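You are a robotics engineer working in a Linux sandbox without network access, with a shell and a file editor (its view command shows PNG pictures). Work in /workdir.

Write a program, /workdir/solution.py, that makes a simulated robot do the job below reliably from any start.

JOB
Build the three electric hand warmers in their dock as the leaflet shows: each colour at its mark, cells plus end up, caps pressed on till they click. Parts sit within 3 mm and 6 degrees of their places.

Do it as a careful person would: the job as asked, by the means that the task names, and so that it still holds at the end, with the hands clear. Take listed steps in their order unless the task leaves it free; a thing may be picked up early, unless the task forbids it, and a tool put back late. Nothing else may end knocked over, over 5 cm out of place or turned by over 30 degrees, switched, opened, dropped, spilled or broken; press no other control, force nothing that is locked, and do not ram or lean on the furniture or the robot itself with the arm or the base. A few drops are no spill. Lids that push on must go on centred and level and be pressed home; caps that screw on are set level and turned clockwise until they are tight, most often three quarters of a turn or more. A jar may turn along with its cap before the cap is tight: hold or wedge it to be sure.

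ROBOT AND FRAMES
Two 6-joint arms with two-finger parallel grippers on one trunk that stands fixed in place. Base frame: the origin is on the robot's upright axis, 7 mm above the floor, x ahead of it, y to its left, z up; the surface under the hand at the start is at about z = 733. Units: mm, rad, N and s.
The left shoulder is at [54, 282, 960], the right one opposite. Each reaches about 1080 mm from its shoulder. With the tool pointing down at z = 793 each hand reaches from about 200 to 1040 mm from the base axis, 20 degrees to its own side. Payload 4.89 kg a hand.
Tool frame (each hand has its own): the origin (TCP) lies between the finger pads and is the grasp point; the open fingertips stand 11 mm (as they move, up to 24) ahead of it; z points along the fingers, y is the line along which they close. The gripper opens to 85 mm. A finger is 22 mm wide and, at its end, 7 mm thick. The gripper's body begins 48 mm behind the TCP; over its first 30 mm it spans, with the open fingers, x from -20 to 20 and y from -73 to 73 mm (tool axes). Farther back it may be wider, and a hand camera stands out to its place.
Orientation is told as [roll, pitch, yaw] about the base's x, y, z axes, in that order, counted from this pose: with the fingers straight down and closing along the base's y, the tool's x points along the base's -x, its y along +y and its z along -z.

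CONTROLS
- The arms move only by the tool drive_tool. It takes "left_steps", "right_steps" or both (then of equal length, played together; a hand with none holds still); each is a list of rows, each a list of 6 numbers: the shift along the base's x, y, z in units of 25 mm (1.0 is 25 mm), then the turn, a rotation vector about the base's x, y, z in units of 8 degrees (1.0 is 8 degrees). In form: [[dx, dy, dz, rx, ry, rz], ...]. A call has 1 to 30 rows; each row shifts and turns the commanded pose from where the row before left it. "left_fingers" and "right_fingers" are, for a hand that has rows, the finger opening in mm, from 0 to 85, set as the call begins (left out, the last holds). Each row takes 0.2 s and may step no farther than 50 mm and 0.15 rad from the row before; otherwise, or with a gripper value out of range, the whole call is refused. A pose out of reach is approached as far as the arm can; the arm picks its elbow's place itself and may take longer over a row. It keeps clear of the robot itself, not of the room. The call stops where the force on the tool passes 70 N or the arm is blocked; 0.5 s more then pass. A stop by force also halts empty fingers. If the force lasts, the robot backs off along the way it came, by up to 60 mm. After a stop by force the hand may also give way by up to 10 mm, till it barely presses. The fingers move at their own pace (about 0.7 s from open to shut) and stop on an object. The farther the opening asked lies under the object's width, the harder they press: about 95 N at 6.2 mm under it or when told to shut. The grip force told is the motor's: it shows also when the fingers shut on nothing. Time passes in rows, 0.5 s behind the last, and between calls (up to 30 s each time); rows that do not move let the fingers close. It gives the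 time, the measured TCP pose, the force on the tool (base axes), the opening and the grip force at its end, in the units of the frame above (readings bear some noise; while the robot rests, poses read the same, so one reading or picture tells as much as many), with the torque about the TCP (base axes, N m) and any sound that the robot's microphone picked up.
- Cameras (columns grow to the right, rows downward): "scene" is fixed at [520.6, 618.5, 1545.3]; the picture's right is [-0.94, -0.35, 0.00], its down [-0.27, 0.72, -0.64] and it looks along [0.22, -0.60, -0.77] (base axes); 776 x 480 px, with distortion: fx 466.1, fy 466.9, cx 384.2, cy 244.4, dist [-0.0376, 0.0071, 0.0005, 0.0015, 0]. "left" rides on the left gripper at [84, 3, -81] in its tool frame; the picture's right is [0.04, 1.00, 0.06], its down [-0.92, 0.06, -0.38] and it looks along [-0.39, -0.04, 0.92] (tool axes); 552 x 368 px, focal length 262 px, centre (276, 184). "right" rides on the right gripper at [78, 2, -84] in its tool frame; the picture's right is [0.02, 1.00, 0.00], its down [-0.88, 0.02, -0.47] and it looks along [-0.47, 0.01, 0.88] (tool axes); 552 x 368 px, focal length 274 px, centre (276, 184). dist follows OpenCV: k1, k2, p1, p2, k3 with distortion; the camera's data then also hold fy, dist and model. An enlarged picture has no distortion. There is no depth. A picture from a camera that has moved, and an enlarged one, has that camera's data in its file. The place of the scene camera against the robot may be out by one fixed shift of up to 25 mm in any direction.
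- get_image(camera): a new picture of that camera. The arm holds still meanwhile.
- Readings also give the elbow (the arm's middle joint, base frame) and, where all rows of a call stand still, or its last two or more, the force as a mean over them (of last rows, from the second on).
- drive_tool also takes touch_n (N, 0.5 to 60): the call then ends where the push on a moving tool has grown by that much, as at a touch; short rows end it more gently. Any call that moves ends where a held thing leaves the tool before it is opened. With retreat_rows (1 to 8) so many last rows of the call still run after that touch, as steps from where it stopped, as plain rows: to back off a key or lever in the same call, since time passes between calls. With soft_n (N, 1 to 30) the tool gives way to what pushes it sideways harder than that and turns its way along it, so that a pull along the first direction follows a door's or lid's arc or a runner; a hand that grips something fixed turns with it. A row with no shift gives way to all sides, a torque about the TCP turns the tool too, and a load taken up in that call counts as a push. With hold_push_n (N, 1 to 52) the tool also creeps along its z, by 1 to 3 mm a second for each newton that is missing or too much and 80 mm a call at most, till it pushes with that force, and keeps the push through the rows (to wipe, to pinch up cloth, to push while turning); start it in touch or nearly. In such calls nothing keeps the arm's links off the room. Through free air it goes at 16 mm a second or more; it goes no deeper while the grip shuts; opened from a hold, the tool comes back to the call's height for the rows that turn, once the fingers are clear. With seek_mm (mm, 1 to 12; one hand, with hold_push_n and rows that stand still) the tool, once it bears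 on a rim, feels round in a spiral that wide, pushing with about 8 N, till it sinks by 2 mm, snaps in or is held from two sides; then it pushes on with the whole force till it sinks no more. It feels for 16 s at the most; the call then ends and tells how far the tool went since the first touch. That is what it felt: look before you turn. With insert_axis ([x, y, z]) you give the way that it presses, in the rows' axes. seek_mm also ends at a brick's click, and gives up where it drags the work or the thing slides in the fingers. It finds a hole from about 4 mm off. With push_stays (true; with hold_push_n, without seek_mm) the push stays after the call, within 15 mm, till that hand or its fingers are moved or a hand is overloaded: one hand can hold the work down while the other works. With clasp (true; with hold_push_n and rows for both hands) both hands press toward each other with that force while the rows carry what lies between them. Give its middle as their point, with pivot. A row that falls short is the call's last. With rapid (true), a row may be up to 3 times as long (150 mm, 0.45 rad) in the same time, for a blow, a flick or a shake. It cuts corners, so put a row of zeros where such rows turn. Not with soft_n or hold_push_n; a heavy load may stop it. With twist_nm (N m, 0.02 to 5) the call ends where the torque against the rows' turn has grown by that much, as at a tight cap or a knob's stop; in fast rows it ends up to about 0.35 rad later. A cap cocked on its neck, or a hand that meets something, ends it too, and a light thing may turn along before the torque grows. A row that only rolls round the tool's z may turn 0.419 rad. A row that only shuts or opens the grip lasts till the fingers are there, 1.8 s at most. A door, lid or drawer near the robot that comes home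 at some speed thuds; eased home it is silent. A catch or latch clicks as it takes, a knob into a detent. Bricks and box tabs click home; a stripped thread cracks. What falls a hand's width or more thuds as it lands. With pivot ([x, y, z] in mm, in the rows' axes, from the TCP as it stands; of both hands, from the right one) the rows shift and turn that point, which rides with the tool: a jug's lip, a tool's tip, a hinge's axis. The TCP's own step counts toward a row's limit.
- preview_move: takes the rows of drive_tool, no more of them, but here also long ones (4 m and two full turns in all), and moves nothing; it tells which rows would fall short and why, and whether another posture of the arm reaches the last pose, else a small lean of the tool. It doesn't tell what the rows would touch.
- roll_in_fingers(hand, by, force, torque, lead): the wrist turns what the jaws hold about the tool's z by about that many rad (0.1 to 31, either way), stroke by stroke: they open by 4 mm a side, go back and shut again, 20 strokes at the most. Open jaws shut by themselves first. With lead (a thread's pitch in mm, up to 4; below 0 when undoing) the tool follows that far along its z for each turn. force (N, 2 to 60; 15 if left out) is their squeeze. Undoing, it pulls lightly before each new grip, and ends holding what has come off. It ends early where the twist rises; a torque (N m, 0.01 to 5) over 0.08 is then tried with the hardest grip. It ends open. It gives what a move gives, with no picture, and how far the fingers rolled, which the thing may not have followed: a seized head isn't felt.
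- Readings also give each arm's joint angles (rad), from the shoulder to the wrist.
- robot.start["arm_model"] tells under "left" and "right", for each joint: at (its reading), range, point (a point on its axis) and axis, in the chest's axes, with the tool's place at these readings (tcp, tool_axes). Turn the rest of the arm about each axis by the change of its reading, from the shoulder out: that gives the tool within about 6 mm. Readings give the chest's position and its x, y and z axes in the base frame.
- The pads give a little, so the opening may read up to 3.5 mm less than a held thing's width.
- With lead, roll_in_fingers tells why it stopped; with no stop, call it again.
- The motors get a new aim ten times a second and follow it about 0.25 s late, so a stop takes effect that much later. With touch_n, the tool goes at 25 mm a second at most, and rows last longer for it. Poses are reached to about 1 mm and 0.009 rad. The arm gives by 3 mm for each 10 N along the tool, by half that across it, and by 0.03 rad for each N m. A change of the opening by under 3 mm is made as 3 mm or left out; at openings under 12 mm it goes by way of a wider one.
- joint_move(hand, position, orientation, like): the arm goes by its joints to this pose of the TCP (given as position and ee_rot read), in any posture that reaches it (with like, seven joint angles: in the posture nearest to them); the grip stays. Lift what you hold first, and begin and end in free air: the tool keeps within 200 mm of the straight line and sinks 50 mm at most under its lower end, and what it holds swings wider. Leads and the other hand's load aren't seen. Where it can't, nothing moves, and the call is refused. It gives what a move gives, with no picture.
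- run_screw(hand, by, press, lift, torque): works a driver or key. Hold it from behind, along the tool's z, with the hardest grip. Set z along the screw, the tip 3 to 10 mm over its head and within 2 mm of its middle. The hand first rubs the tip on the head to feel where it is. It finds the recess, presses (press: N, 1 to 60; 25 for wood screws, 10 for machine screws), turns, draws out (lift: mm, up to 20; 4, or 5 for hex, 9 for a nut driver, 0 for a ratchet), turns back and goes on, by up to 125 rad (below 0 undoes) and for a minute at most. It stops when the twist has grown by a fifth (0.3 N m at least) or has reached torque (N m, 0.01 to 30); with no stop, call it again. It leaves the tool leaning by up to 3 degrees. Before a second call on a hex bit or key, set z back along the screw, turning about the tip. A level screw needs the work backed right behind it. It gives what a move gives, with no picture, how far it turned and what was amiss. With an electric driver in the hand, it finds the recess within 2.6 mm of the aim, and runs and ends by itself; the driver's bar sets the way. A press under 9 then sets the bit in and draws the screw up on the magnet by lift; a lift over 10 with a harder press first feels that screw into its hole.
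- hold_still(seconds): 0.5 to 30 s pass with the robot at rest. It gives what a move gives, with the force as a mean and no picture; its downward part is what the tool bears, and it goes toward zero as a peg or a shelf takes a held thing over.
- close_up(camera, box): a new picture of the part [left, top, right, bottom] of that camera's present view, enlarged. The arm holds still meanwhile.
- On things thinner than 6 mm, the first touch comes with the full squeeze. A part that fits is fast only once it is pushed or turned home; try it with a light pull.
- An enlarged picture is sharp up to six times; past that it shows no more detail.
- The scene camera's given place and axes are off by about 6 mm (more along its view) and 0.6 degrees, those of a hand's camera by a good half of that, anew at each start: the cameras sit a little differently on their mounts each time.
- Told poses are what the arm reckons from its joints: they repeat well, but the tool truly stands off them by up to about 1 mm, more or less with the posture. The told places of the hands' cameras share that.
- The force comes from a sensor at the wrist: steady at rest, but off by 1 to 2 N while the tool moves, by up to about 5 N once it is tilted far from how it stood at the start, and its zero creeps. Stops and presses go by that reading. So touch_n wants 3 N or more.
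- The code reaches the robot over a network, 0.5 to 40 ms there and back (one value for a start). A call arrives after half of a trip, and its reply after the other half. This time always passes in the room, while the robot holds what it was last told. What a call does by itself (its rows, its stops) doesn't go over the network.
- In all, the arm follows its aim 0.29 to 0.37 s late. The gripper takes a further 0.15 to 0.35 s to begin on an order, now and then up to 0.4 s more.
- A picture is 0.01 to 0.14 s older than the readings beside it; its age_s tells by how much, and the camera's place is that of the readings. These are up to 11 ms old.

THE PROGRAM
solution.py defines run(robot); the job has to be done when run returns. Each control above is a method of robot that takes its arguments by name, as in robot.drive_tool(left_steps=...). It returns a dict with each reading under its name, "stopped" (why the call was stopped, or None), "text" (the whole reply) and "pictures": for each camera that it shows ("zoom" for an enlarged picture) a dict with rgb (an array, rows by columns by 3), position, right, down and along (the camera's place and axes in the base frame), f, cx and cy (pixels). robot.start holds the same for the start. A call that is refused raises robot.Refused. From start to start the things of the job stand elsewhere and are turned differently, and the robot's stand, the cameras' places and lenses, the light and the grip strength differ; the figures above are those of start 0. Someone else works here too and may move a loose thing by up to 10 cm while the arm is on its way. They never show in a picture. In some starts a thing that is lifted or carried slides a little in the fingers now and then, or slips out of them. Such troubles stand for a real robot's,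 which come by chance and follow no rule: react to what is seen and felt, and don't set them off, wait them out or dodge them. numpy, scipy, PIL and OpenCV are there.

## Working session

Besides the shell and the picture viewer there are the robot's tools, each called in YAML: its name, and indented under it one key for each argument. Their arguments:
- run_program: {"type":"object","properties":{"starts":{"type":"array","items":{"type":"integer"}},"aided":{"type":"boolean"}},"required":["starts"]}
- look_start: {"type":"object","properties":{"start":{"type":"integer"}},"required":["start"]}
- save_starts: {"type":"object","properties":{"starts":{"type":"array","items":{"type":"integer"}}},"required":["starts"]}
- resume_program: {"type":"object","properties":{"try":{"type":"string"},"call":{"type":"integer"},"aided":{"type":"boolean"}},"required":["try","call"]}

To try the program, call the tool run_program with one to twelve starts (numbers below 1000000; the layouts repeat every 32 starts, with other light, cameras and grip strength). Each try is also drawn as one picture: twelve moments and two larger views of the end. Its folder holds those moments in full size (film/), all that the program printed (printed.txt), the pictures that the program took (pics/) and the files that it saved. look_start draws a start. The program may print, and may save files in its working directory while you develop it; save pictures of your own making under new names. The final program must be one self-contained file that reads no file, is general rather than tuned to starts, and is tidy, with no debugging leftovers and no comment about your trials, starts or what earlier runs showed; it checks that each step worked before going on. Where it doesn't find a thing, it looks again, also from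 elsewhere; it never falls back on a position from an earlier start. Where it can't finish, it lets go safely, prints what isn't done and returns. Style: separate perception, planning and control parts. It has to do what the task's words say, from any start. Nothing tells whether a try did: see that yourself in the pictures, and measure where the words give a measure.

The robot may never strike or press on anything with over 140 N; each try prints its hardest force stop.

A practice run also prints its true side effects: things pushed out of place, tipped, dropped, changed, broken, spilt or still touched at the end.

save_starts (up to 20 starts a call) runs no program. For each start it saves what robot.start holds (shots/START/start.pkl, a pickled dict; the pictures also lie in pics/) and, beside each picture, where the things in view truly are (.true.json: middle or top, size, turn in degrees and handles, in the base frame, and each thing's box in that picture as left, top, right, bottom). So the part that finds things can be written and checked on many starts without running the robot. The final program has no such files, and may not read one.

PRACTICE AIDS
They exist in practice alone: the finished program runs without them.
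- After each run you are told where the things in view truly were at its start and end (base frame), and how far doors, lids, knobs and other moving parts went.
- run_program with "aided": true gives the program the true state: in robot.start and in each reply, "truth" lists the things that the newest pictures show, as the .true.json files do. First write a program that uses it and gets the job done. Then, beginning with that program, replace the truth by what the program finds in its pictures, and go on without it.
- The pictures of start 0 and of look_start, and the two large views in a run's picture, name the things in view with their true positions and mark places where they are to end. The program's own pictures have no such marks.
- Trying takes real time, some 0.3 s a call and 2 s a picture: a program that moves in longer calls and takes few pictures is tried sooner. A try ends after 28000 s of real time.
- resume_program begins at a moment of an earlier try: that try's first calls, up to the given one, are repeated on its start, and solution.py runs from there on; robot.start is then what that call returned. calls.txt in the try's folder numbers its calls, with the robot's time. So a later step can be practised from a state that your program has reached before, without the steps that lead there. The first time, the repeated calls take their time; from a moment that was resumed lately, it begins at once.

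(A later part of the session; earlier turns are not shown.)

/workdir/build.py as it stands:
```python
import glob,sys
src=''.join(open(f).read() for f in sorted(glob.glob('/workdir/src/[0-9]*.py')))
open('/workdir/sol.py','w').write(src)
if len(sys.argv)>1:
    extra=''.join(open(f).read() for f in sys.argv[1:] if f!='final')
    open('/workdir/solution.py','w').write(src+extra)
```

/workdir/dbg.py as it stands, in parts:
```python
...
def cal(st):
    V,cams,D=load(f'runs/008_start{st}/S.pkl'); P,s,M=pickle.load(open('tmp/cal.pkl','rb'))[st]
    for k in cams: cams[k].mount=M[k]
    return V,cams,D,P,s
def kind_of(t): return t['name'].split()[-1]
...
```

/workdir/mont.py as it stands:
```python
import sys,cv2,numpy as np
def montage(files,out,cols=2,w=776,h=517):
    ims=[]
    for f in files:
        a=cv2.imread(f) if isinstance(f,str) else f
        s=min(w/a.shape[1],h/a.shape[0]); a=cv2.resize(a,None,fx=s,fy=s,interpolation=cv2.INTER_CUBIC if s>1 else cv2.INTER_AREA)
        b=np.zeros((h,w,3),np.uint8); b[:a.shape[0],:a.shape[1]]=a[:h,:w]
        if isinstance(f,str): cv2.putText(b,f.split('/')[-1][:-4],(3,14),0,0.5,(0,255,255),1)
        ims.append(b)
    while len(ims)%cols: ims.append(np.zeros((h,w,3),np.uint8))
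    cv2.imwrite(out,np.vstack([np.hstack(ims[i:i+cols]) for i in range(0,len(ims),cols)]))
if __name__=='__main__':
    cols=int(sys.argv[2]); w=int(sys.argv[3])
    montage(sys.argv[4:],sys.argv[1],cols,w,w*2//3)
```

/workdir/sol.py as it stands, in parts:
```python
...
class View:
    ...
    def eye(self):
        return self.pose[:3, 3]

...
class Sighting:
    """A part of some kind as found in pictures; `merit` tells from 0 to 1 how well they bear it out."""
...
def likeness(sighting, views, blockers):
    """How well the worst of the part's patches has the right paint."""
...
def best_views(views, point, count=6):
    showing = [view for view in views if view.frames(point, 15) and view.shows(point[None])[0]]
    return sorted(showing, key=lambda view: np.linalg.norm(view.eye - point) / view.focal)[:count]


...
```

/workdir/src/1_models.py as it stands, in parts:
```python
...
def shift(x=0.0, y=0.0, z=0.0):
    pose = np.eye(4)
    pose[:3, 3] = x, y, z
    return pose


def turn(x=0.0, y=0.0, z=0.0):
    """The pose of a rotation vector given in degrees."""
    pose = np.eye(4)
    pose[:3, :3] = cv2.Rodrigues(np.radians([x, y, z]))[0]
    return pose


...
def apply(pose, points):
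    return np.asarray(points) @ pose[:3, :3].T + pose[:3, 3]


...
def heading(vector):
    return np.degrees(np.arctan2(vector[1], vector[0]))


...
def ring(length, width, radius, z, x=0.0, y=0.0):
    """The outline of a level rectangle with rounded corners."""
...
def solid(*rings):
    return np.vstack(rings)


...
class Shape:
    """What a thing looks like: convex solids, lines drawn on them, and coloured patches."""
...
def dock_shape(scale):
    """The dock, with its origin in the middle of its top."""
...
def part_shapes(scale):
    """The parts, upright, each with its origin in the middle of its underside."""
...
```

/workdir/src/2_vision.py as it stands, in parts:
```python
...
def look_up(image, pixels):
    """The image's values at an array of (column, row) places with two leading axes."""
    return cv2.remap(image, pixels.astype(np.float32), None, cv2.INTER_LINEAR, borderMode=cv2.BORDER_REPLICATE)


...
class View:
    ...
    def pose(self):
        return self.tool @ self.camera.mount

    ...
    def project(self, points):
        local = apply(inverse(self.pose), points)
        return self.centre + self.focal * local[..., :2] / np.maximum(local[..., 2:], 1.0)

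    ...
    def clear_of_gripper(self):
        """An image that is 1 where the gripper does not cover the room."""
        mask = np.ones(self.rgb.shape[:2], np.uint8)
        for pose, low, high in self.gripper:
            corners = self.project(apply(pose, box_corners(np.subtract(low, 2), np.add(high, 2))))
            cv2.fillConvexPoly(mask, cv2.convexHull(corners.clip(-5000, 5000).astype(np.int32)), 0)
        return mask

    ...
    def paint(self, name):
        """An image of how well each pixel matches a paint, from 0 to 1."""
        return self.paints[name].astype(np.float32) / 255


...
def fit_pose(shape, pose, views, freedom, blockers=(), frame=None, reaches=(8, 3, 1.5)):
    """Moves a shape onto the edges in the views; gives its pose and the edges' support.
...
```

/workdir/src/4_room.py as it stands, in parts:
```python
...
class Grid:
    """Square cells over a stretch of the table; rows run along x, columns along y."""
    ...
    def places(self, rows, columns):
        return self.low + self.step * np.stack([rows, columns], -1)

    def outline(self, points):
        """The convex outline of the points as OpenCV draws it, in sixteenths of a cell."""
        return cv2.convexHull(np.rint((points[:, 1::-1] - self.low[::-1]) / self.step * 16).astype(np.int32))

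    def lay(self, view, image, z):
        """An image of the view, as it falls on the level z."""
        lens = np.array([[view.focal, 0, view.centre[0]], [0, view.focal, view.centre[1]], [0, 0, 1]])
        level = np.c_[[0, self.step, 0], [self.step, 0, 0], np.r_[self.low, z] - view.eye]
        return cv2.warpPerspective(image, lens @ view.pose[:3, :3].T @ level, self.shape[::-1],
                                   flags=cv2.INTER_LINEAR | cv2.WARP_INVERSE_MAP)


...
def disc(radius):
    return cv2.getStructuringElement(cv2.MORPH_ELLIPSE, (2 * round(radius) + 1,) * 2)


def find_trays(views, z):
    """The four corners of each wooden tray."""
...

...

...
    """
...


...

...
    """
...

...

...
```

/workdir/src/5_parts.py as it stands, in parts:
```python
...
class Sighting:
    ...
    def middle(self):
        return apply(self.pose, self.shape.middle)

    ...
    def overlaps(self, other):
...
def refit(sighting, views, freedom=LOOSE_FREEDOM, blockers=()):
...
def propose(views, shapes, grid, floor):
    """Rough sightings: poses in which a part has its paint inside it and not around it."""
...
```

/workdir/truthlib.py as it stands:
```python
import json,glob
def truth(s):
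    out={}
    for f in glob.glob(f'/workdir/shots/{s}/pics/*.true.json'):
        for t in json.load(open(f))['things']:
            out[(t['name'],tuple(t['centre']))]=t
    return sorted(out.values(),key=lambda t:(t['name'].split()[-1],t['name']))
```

View /workdir/tmp/v.png

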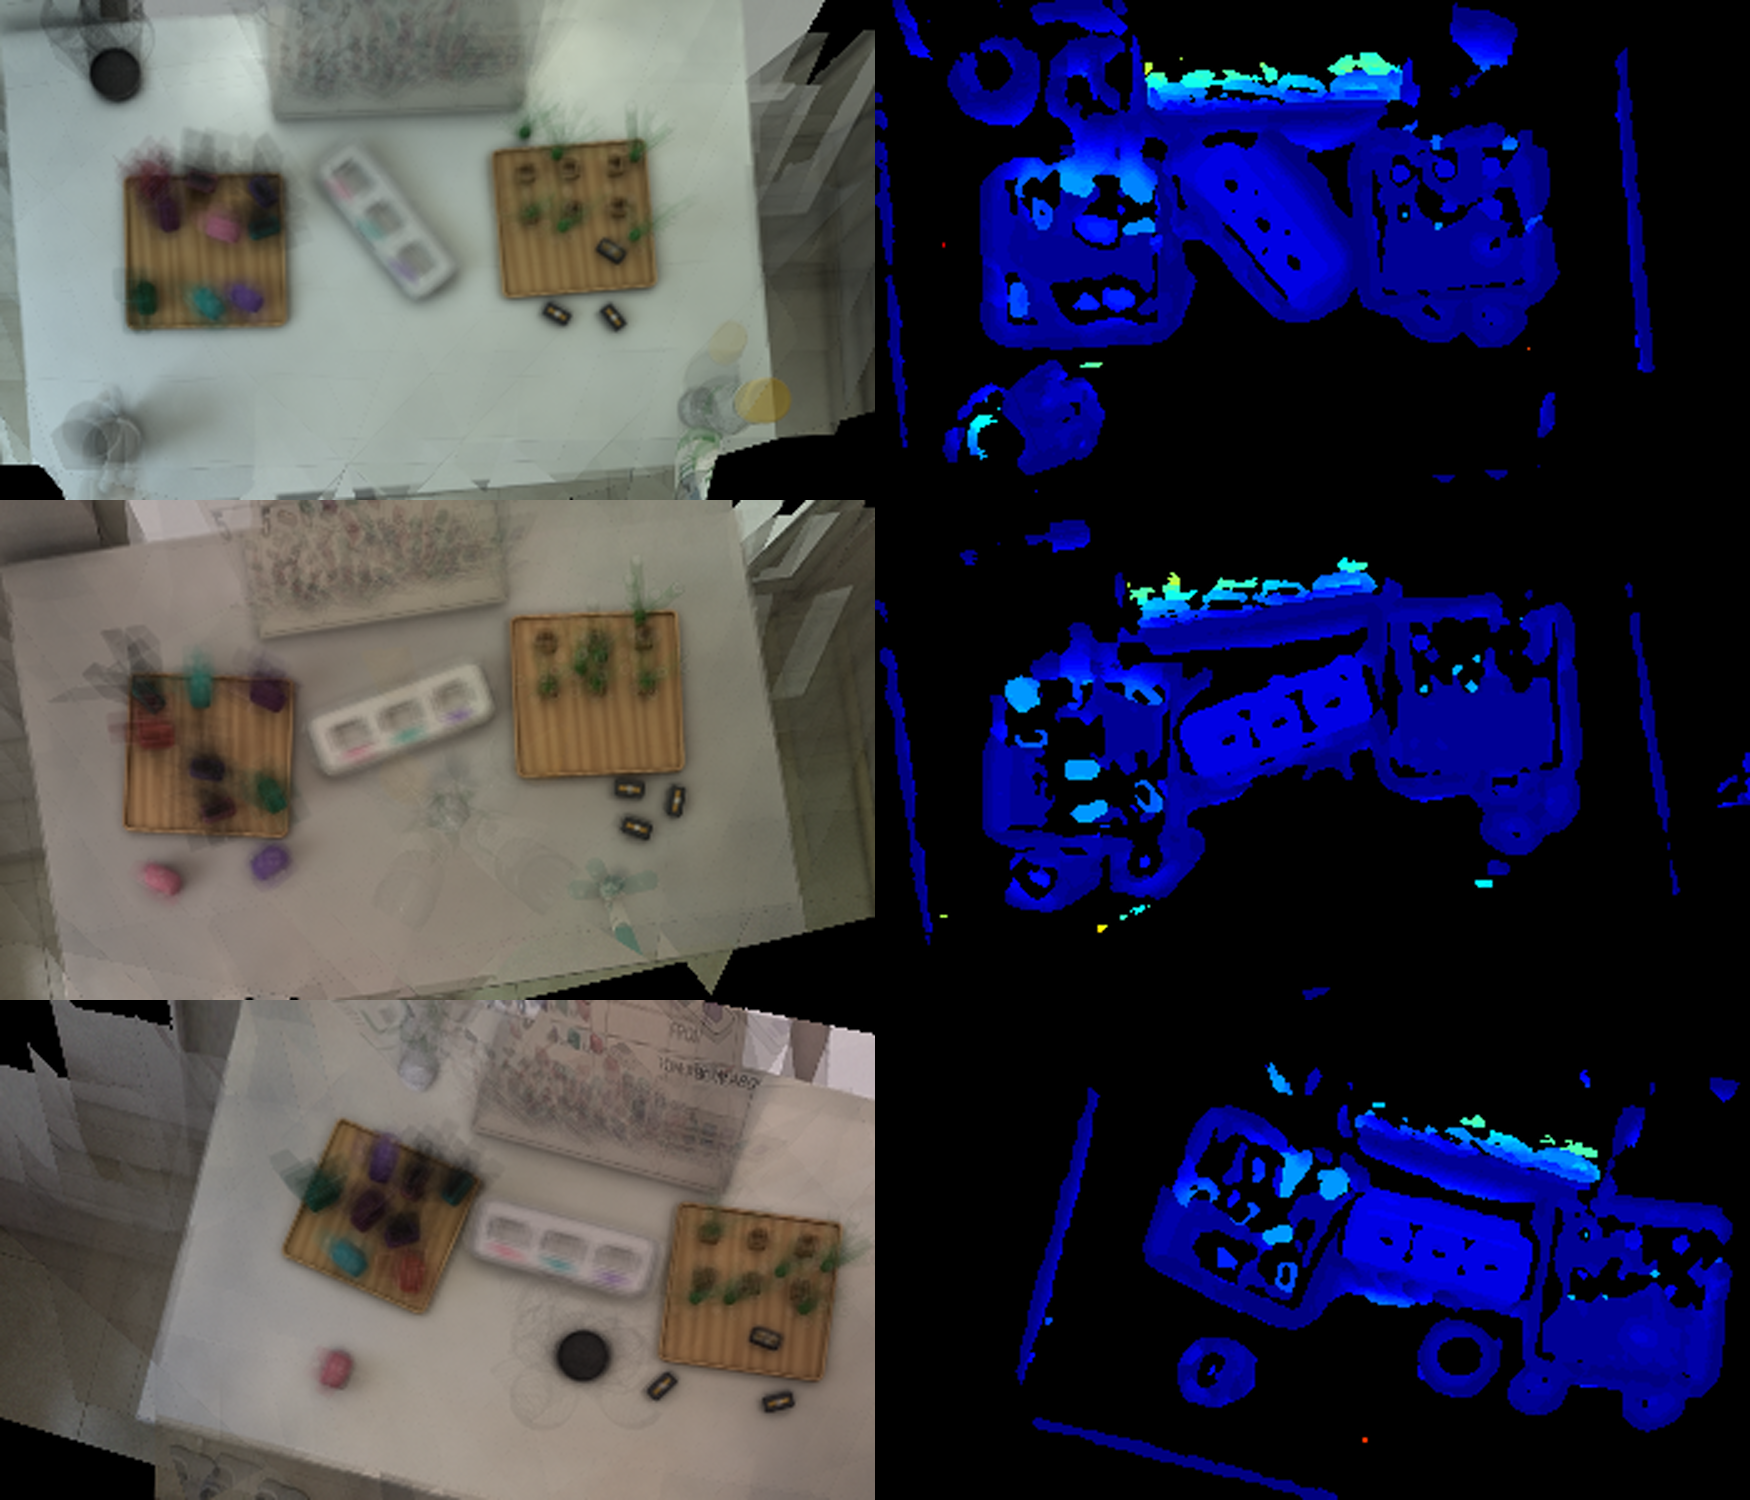

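```bash
cd /workdir && python3 - <<'E'
p='src/4_room.py'; s=open(p).read()
s=s[:s.index('def measure_heights')]+'''def clutter(view, known, table):
    """Two images: where the view shows something other than bare table, and where it can tell.

    It cannot tell behind the gripper and in front of known things, given by their corners.
    """
    telling = view.clear_of_gripper()
    for corners in known:
        cv2.fillConvexPoly(telling, cv2.convexHull(view.project(corners).clip(-5000, 5000).astype(np.int32)), 0)
    telling = cv2.erode(telling, disc(4))
    tones = cv2.GaussianBlur(view.tones, (0, 0), 0.8)
    detail = np.linalg.norm(tones - cv2.GaussianBlur(tones, (0, 0), 2.0), axis=2)
    busy = (detail > 2.0 + 2 * np.percentile(detail, 35)) | (view.paint("pale") < 0.02)
    busy = cv2.morphologyEx(busy * telling, cv2.MORPH_OPEN, np.ones((2, 2)))
    busy = cv2.morphologyEx(busy, cv2.MORPH_CLOSE, disc(25 * view.focal / (view.eye[2] - table)))
    return np.dstack([busy * telling, telling]).astype(np.float32)


def measure_heights(views, grid, table, known):
    """How high unknown things may stand on each cell, and which cells are bare table.

    A cell is taken from the table up to the first level through which several views see bare table.
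    """
    images = [clutter(view, known, table) for view in views]

    def votes(z):
        return cv2.split(sum(grid.lay(view, image, table + z) for view, image in zip(views, images)))

    busy, telling = votes(5)
    labels = ndimage.label(ndimage.binary_opening(busy < 0.5 * telling - 0.5, disc(2)))[0]
    bare = labels == np.bincount(labels.ravel(), minlength=2)[1:].argmax() + 1
    top = cv2.fillConvexPoly(np.zeros(grid.shape, np.uint8), grid.outline(grid.places(*np.nonzero(bare))), 1, shift=4)
    standing = (top > 0) & (busy > 0.75 * telling) & (telling > 1.5)
    heights = np.zeros(grid.shape, np.float32)
    for z in range(15, 270, 10):
        busy, telling = votes(z)
        standing &= telling - busy < 0.7 + 0.2 * telling
        heights[standing] = z + 10
    return heights, bare
'''
open(p,'w').write(s)
E
cat >> src/5_parts.py <<'E'


def identify(views, candidates, blockers):
    """The candidates that explain the pictures best, fitted, no two of them in the same place."""
    def rank(sighting):
        return sighting.merit * (1.0 if sighting.pose[2, 2] > 0.8 else 0.9)

    fitted = []
    for candidate in candidates:
        if not any(other.merit > 0.5 and other.overlaps(candidate) and other.shape.size.prod() > 2.5 * candidate.shape.size.prod() for other in fitted):
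            fitted.append(refit(candidate, views, blockers=blockers))
    chosen = []
    for sighting in sorted(fitted, key=rank, reverse=True):
        if sighting.merit > 0.25 and not any(sighting.overlaps(other) for other in chosen):
            chosen.append(sighting)
    return [refit(one, views, blockers=[*blockers, *(other.box for other in chosen if other is not one)]) for one in chosen]
E
sed -i 's/LOOSE_FREEDOM = np.array(\[3.0, 3.0, 3.0, 4.0, 4.0, 7.0\])/LOOSE_FREEDOM = np.array([3.0, 3.0, 1.0, 3.0, 3.0, 7.0])/' src/5_parts.py
cat > tmp/t7.py <<'E'
import sys; sys.path.insert(0,'/workdir')
from dbg import *
ims=[]
def rest(p):
    z=p.pose[2]; return 'U' if z[2]>.7 else 'D' if z[2]<-.7 else 'B' if abs(z[1])>.7 else 'N'
for st in [int(a) for a in sys.argv[1:]]:
    V,cams,D,P,s=cal(st); tz=P[2,3]-24*s; g=Grid((400,-750),(1200,650),4); t=time.time(); sh=part_shapes(s)
    trays=find_trays(V,tz+12); floor=np.full(g.shape,tz,np.float32)
    for c in trays: cv2.fillConvexPoly(floor,g.outline(c),tz+6,shift=4)
    F=identify(V,propose(V,sh,g,floor),()); F.sort(key=lambda f:-f.merit); T=truth(st)
    ok=lambda f:any(f.kind==kind_of(t_) and rest(f)=='U' and np.linalg.norm(f.middle-t_['centre'])<5 for t_ in T)
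    print(st,time.time()-t,sum(map(ok,F)),' '.join('%s%s%.2f%s'%(f.kind,rest(f),f.merit,'' if ok(f) else str(f.middle[:2].round().astype(int))) for f in F))
    known=[np.vstack([np.c_[c,[tz+h]*4] for h in (0,13)]) for c in trays]+[apply(P,dock_shape(s).corners)]+[apply(f.pose,f.shape.corners) for f in F if f.merit>.45]
    t=time.time(); h,bare=measure_heights(V,g,tz,known); print(time.time()-t)
    L=np.array([g.lay(v,np.dstack([v.rgb[...,::-1],v.clear_of_gripper()]).astype(np.float32),tz+10) for v in V]); o=((L[...,:3]*L[...,3:]).sum(0)/(L[...,3:].sum(0)+1e-3)).astype(np.uint8)
    c=cv2.applyColorMap(h.clip(0,255).astype(np.uint8),cv2.COLORMAP_JET); o[~bare]//=2; o[h>0]=c[h>0]
    ims+=[o[::-1,::-1].copy()]
montage(ims,'tmp/v.png',2,875,500)
E
python3 tmp/t7.py 0 1 2 3 6 7 9 10
```

```text
0 8.442778587341309 16 capU0.98[720 254] bridgeU0.97 bridgeU0.97 bridgeU0.97 capU0.96[711 313] capU0.95 cellU0.87 cellU0.82 cellU0.81 cellU0.81 cellU0.79 cellU0.76 shellU0.75 shellU0.74 shellU0.73 coreU0.69 coreU0.65 coreU0.51 bridgeN0.43[1059  492] bridgeN0.34[1093  431] bridgeD0.34[ 635 -598] bridgeD0.34[1183  514] bridgeD0.32[ 829 -584] bridgeD0.30[ 673 -595] bridgeD0.30[1171  563] bridgeB0.29[1193  465] bridgeD0.28[ 560 -743] bridgeD0.27[ 758 -588] bridgeB0.26[ 995 -654] bridgeD0.26[ 943 -574] bridgeN0.25[1092  495] bridgeD0.25[1053  456] bridgeD0.15[ 660 -739]
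1.2118043899536133
1 7.734827518463135 15 bridgeU0.96 capU0.94[892 327] capU0.90 capU0.89[617 217] cellU0.88 cellU0.86 shellU0.86 cellU0.86 cellU0.85 cellU0.85 shellU0.85 shellU0.81 cellU0.81 coreU0.79 coreU0.75 coreU0.74 bridgeD0.48[1143  467] bridgeD0.41[ 745 -371] bridgeN0.38[1146 -608] bridgeD0.37[1135  511] bridgeN0.34[1162  491] bridgeD0.34[ 855 -605] bridgeU0.31 bridgeB0.30[1129 -664] bridgeD0.28[ 946 -591] bridgeD0.27[1124  583] bridgeB0.27[1073 -563] bridgeD0.26[1162 -711]
1.2543046474456787
2 9.35512900352478 15 bridgeU0.96 capU0.92[605 247] bridgeU0.92 capU0.83[601 373] cellU0.79 capU0.79 cellU0.74 shellU0.74 cellU0.73 shellU0.71 cellU0.71 cellU0.70 shellU0.70 cellU0.68 coreU0.58 bridgeN0.49[1102 -566] coreU0.48 bridgeB0.42[1165 -613] coreU0.37 bridgeN0.34[401 -32] bridgeD0.28[ 826 -577] bridgeD0.27[ 694 -599] bridgeD0.26[ 632 -609] bridgeN0.25[1192 -642] bridgeN0.21[401  -5] bridgeD0.16[1123 -593]
1.2440264225006104
3 9.386605262756348 16 bridgeU0.98 bridgeU0.97 bridgeU0.95 capU0.93 capU0.93[635 206] capU0.93[719 261] cellU0.86 cellU0.82 shellU0.81 shellU0.81 cellU0.80 cellU0.79 cellU0.78 shellU0.78 cellU0.76 coreU0.74 coreU0.71 coreU0.48 bridgeB0.45[903 -72] bridgeD0.41[1044 -580] bridgeN0.38[1191 -648] bridgeD0.38[1082 -572] bridgeB0.37[399 117] bridgeD0.36[1007 -589] bridgeB0.35[938 -98] bridgeD0.34[ 720 -654] bridgeB0.33[410  65] bridgeB0.32[ 660 -745] bridgeN0.31[1163  511] bridgeD0.31[ 802 -636] bridgeD0.30[ 683 -662] bridgeD0.29[ 855 -624] bridgeD0.29[ 924 -608]
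1.2054107189178467
6 7.887221574783325 15 capU0.99[695 213] bridgeU0.94 bridgeU0.92 capU0.92[852 338] shellU0.87 shellU0.86 shellU0.83 capU0.82 coreU0.82 coreU0.79 cellU0.78 cellU0.75 cellU0.74 cellU0.71 cellU0.70 cellU0.62 coreU0.44 bridgeD0.43[ 682 -665] bridgeD0.38[ 761 -672] bridgeD0.36[ 889 -683] bridgeD0.36[ 719 -668] bridgeD0.35[ 456 -644] bridgeD0.34[ 495 -648] bridgeD0.33[ 423 -641] bridgeD0.32[ 859 -680] bridgeD0.28[ 543 -652] bridgeB0.27[ 402 -219] bridgeD0.26[462 451]
1.1783387660980225
7 7.082237958908081 14 capU0.98[696 227] bridgeU0.96 bridgeU0.95 capU0.95[635 215] cellU0.94 cellU0.89 capU0.88 cellU0.88 cellU0.86 cellU0.85 cellU0.84 shellU0.82 shellU0.81 shellU0.81 coreU0.78 coreU0.75 bridgeB0.52[426 339] bridgeD0.47[875 145] bridgeD0.33[ 620 -665] bridgeB0.32[ 738 -177] bridgeD0.31[ 585 -660] bridgeD0.31[ 737 -680] bridgeD0.31[ 679 -673] bridgeD0.31[ 830 -693] bridgeD0.00[ 729 -288]
1.1856896877288818
9 6.891964435577393 15 bridgeU0.94 capU0.94[783 110] bridgeU0.93 bridgeU0.92 capU0.90[666 113] capU0.87 cellU0.74 cellU0.72 cellU0.71 cellU0.69 shellU0.68[913 193] shellU0.67 cellU0.66 shellU0.63 coreU0.59 cellU0.56 coreU0.49 coreU0.48 bridgeB0.28[ 599 -754] bridgeD0.26[477 332]
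1.2531747817993164
10 8.800750255584717 16 bridgeU0.96 bridgeU0.95 capU0.93[782  89] capU0.92[934  38] cellU0.92 cellU0.89 shellU0.89 cellU0.88 capU0.87 cellU0.87 shellU0.86 cellU0.86 shellU0.83 cellU0.82 coreU0.76 bridgeN0.74[1180  363] coreU0.73 coreU0.44 bridgeD0.42[841 366] bridgeD0.38[977 331] bridgeD0.37[930 343] bridgeN0.36[ 664 -283] bridgeD0.35[1163  283] bridgeN0.34[ 593 -283] bridgeU0.34 bridgeB0.33[795 368] bridgeD0.31[670 410] bridgeD0.31[703 401] bridgeD0.30[763 386] bridgeD0.30[ 628 -259] bridgeD0.28[ 628 -309]
1.187178373336792
```

View /workdir/tmp/v.png

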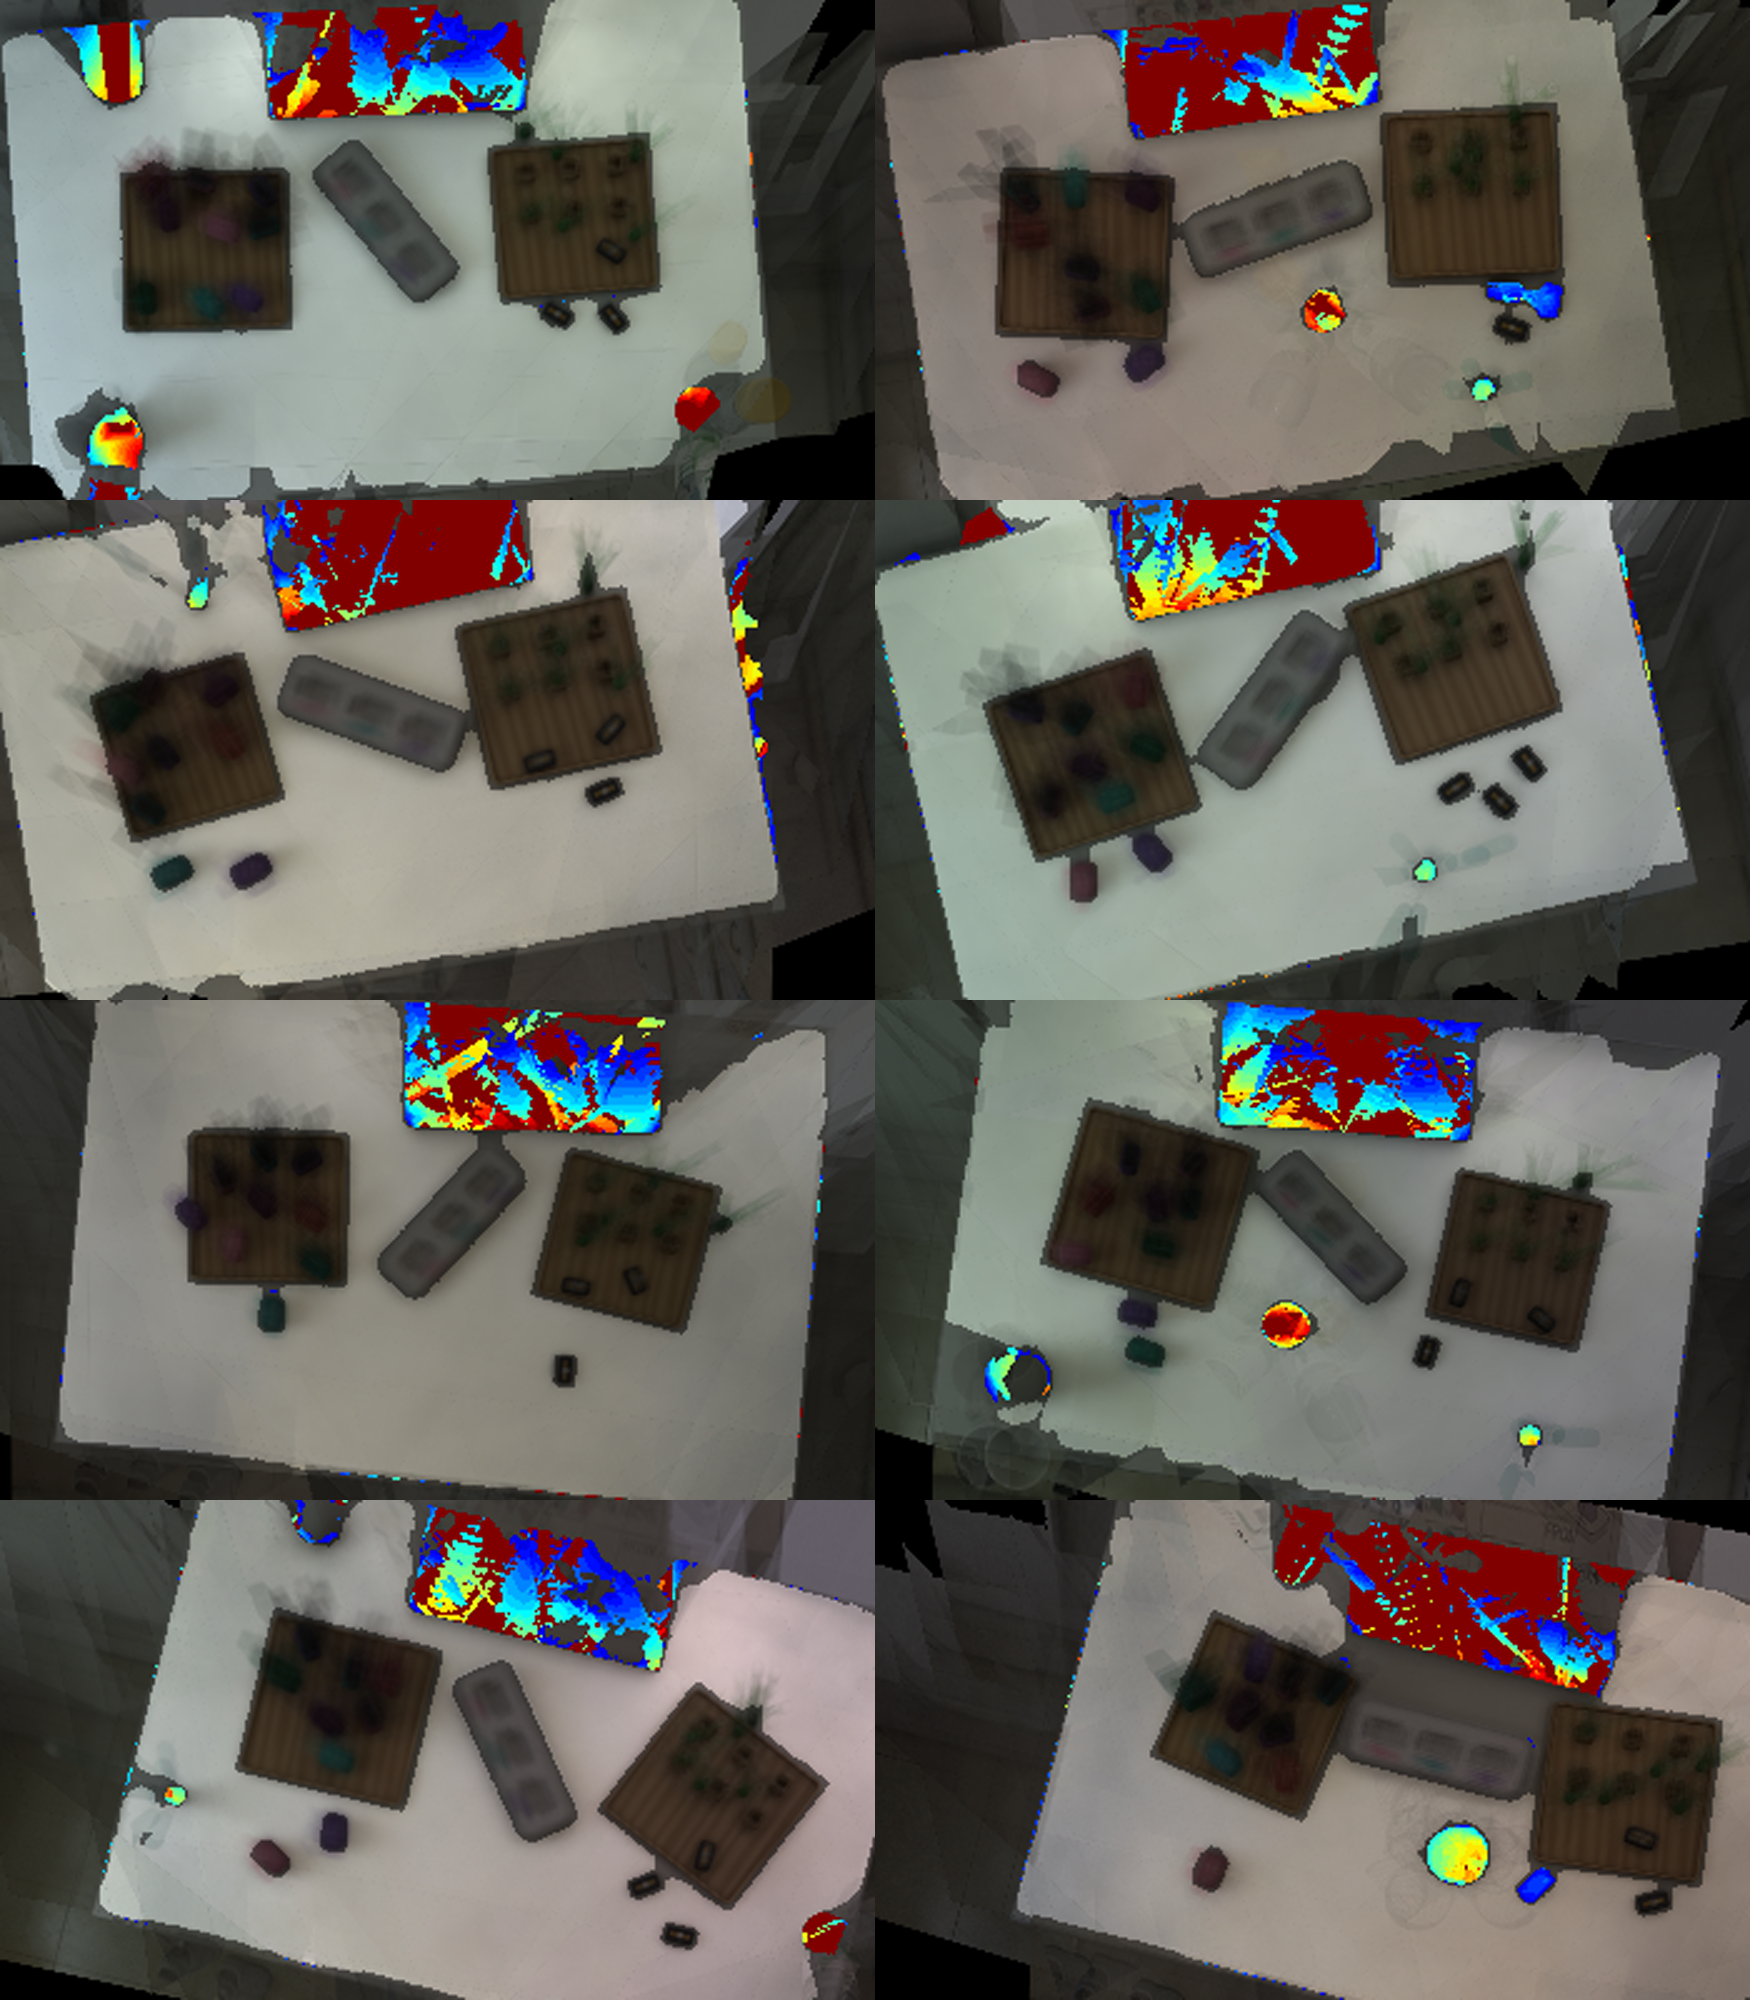

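```bash
cd /workdir && cat > tmp/t8.py <<'E'
import sys; sys.path.insert(0,'/workdir')
from dbg import *
def rest(p):
    z=p.pose[2]; return 'U' if z[2]>.7 else 'D' if z[2]<-.7 else 'B' if abs(z[1])>.7 else 'N'
for st in (1,2,6,7,10):
    V,cams,D,P,s=cal(st); tz=P[2,3]-24*s; g=Grid((400,-750),(1200,650),4); t=time.time(); sh=part_shapes(s)
    trays=find_trays(V,tz+12); floor=np.full(g.shape,tz,np.float32)
    for c in trays: cv2.fillConvexPoly(floor,g.outline(c),tz+6,shift=4)
    pr=propose(V,sh,g,floor); F=identify(V,pr,())
    for t_ in truth(st):
        if not any(f.kind==kind_of(t_) and rest(f)=='U' and np.linalg.norm(f.middle-t_['centre'])<5 and f.merit>.5 for f in F):
            print(st,t_['name'],t_['centre'],t_['yaw']%180,t_['tilt'])
            k=kind_of(t_); f=refit(Sighting(k,sh[k],shift(*t_['centre'])@turn(z=t_['yaw'])@shift(*-sh[k].middle)),V); print('   from truth',f.merit,likeness(f,best_views(V,f.middle),()))
            for p in pr:
                if p.kind==k and rest(p)=='U' and np.linalg.norm(p.middle-t_['centre'])<30:
                    f=refit(p,V); print('   ',p.middle-t_['centre'],round(heading(p.pose[:3,0])%180),'%.2f'%p.merit,'->',f.middle-t_['centre'],round(heading(f.pose[:3,0])%180),'%.2f'%f.merit)
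E
python3 tmp/t8.py
```

```text
1 contact bridge [736.0, -360.0, 754.0] 83.0 0
   from truth 0.9436756227158248 0.9589625921290502
    [  4.   -10.    -1.35] 0 0.50 -> [  9.37 -10.98  -1.22] 175 0.00
1 contact bridge [717.0, -435.0, 754.0] 169.0 0
   from truth 0.9690574019727073 0.954615867699393
    [-5.    5.   -1.35] 24 0.50 -> [-0.5   0.94 -0.52] 31 0.31
2 contact bridge [829.0, -330.0, 748.0] 138.0 0
   from truth 0.961356418705019 0.8197842458782821
    [  3.   -12.    -0.53] 60 0.34 -> [  1.9 -14.9  -0.9] 48 0.00
    [ 3.    8.   -0.53] 0 0.33 -> [ 4.85  9.65 -0.67] 175 0.00
    [-13.     4.    -0.53] 36 0.33 -> [-14.28  -0.4   -0.72] 47 0.00
    [15.    4.   -0.53] 60 0.31 -> [16.96  2.45 -0.73] 50 0.00
2 purple heater core [792.0, 385.0, 773.0] 40.0 0
   from truth 0.3742138446482129 0.34299965600275195
    [ 0.    1.   -0.09] 36 0.39 -> [ 0.56  0.35 -0.67] 40 0.37
2 teal heater core [702.0, 410.0, 773.0] 55.0 0
   from truth 0.4713796362150621 0.36152486745771273
    [ 2.    0.   -0.09] 48 0.41 -> [ 0.65  0.24 -0.92] 55 0.49
6 contact bridge [749.0, -367.0, 745.0] 24.0 0
   from truth 0.9515380973037184 0.6220258854529954
    [-5.   13.   -0.48] 24 0.39 -> [-5.87 12.32 -0.6 ] 24 0.00
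6 teal heater core [947.0, 226.0, 768.0] 37.0 0
   from truth 0.4535528697448516 0.28464208649967165
    [-3.    0.   -0.76] 36 0.39 -> [ 0.6  -0.44 -1.37] 37 0.49
7 contact bridge [730.0, -288.0, 761.0] 160.0 0
   from truth 0.9721284003246529 0.8659450980392157
    [-2.    6.   -0.11] 12 0.42 -> [0.01 7.76 0.02] 12 0.00
7 teal heater core [872.0, 144.0, 784.0] 173.0 0
   from truth 0.23934207139652514 0.19416411114208718
    [ 0.  -2.  -0.4] 168 0.36 -> [-0.01 -0.72 -0.44] 172 0.24
10 contact bridge [580.0, -410.0, 740.0] 133.0 0
   from truth 0.9538576653038767 0.9727561447114057
    [ 0.    4.   -1.13] 168 0.45 -> [-0.16 -0.75 -0.33] 177 0.33
10 teal heater core [895.0, -83.0, 771.0] 143.0 0
   from truth 0.4333899312231106 0.283671854391981
    [-3.    1.   -0.99] 144 0.41 -> [ 0.81 -0.08 -0.72] 143 0.45
```

```bash
cd /workdir && cat > tmp/t9.py <<'E'
import sys; sys.path.insert(0,'/workdir')
from dbg import *
ims=[]
for st in (0,3,6,10):
    V,cams,D,P,s=cal(st); tz=P[2,3]-24*s
    trays=sorted(find_trays(V,tz+12),key=lambda c:c[:,1].mean())
    for ti,c in enumerate(trays):
        yaw=(heading(c[1]-c[0])+45)%90-45; pose=shift(*c.mean(0),tz)@turn(z=yaw)
        p=dict(L=250*s,W=250*s,h=12,t=4,r=8)
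        def mk(p): return Shape([solid(ring(p['L'],p['W'],p['r'],0),ring(p['L'],p['W'],p['r'],p['h']))],[ring(p['L'],p['W'],p['r'],p['h']),ring(p['L']-2*p['t'],p['W']-2*p['t'],4,p['h'])])
        vs=best_views(V,pose[:3,3],6)
        for it,span in enumerate((12,4,2)):
            pose,q=fit_pose(mk(p),pose,vs,[4,4,.01,.01,.01,1.5],reaches=(16,6,2))
            for k in ('L','W','h','t'):
                best=None
                for d in np.linspace(-span,span,9)*(1 if k in 'LW' else .25):
                    pp=dict(p,**{k:p[k]+d}); _,q=fit_pose(mk(pp),pose,vs[:4],[2,2,.01,.01,.01,1],reaches=(3,))
                    if best is None or q>best[0]: best=(q,pp,_)
                q,p,pose=best
        print(st,ti,'s %.3f'%s,{k:round(float(v),1) for k,v in p.items()},'nom',round(p['L']/s,1),round(p['W']/s,1),'q %.2f'%q,'yaw %.0f'%yaw)
        if ti==0:
            g=Grid((-140,-140),(140,140),0.5); X=g.places(*np.indices(g.shape)); sc=[];oo=[]
            for z in np.arange(12,30,1.):
                W=apply(pose,np.dstack([X,np.full(g.shape,z)])); o=np.median([look_up(v.rgb,v.project(W)) for v in vs[:5]],0).astype(np.uint8)
                L=np.array([cv2.Laplacian(cv2.GaussianBlur(look_up(v.tones[...,0],v.project(W)),(0,0),2),-1) for v in vs[:5]]); sc.append((L.mean(0)[290:490,70:490]**2).mean()); oo.append(o)
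            k=np.argmax(sc); print('  socket top',12+k); o=oo[k][...,::-1].copy(); o[::40,::4]=255; o[::4,::40]=255; ims.append(o)
montage(ims,'tmp/v.png',2,560,560)
E
python3 tmp/t9.py
```

```text
0 0 s 0.952 {'L': 237.4, 'W': 243.9, 'h': 9.8, 't': 3.9, 'r': 8.0} nom 249.5 256.3 q 0.86 yaw 5
  socket top 20
0 1 s 0.952 {'L': 245.4, 'W': 233.4, 'h': 8.9, 't': 3.8, 'r': 8.0} nom 257.9 245.3 q 0.52 yaw 1
3 0 s 1.034 {'L': 254.6, 'W': 264.6, 'h': 11.0, 't': 4.0, 'r': 8.0} nom 246.1 255.8 q 0.88 yaw 18
  socket top 22
3 1 s 1.034 {'L': 254.6, 'W': 268.1, 'h': 10.4, 't': 3.8, 'r': 8.0} nom 246.1 259.2 q 0.81 yaw 18
6 0 s 0.923 {'L': 229.9, 'W': 236.4, 'h': 11.8, 't': 4.0, 'r': 8.0} nom 248.9 256.0 q 0.74 yaw -14
  socket top 22
6 1 s 0.923 {'L': 226.9, 'W': 243.9, 'h': 9.2, 't': 0.2, 'r': 8.0} nom 245.7 264.1 q 0.78 yaw -1
10 0 s 1.022 {'L': 255.0, 'W': 261.5, 'h': 12.2, 't': 3.9, 'r': 8.0} nom 249.5 255.9 q 0.88 yaw -8
  socket top 23
10 1 s 1.022 {'L': 249.5, 'W': 245.0, 'h': 10.6, 't': 3.4, 'r': 8.0} nom 244.1 239.7 q 0.63 yaw -23
```

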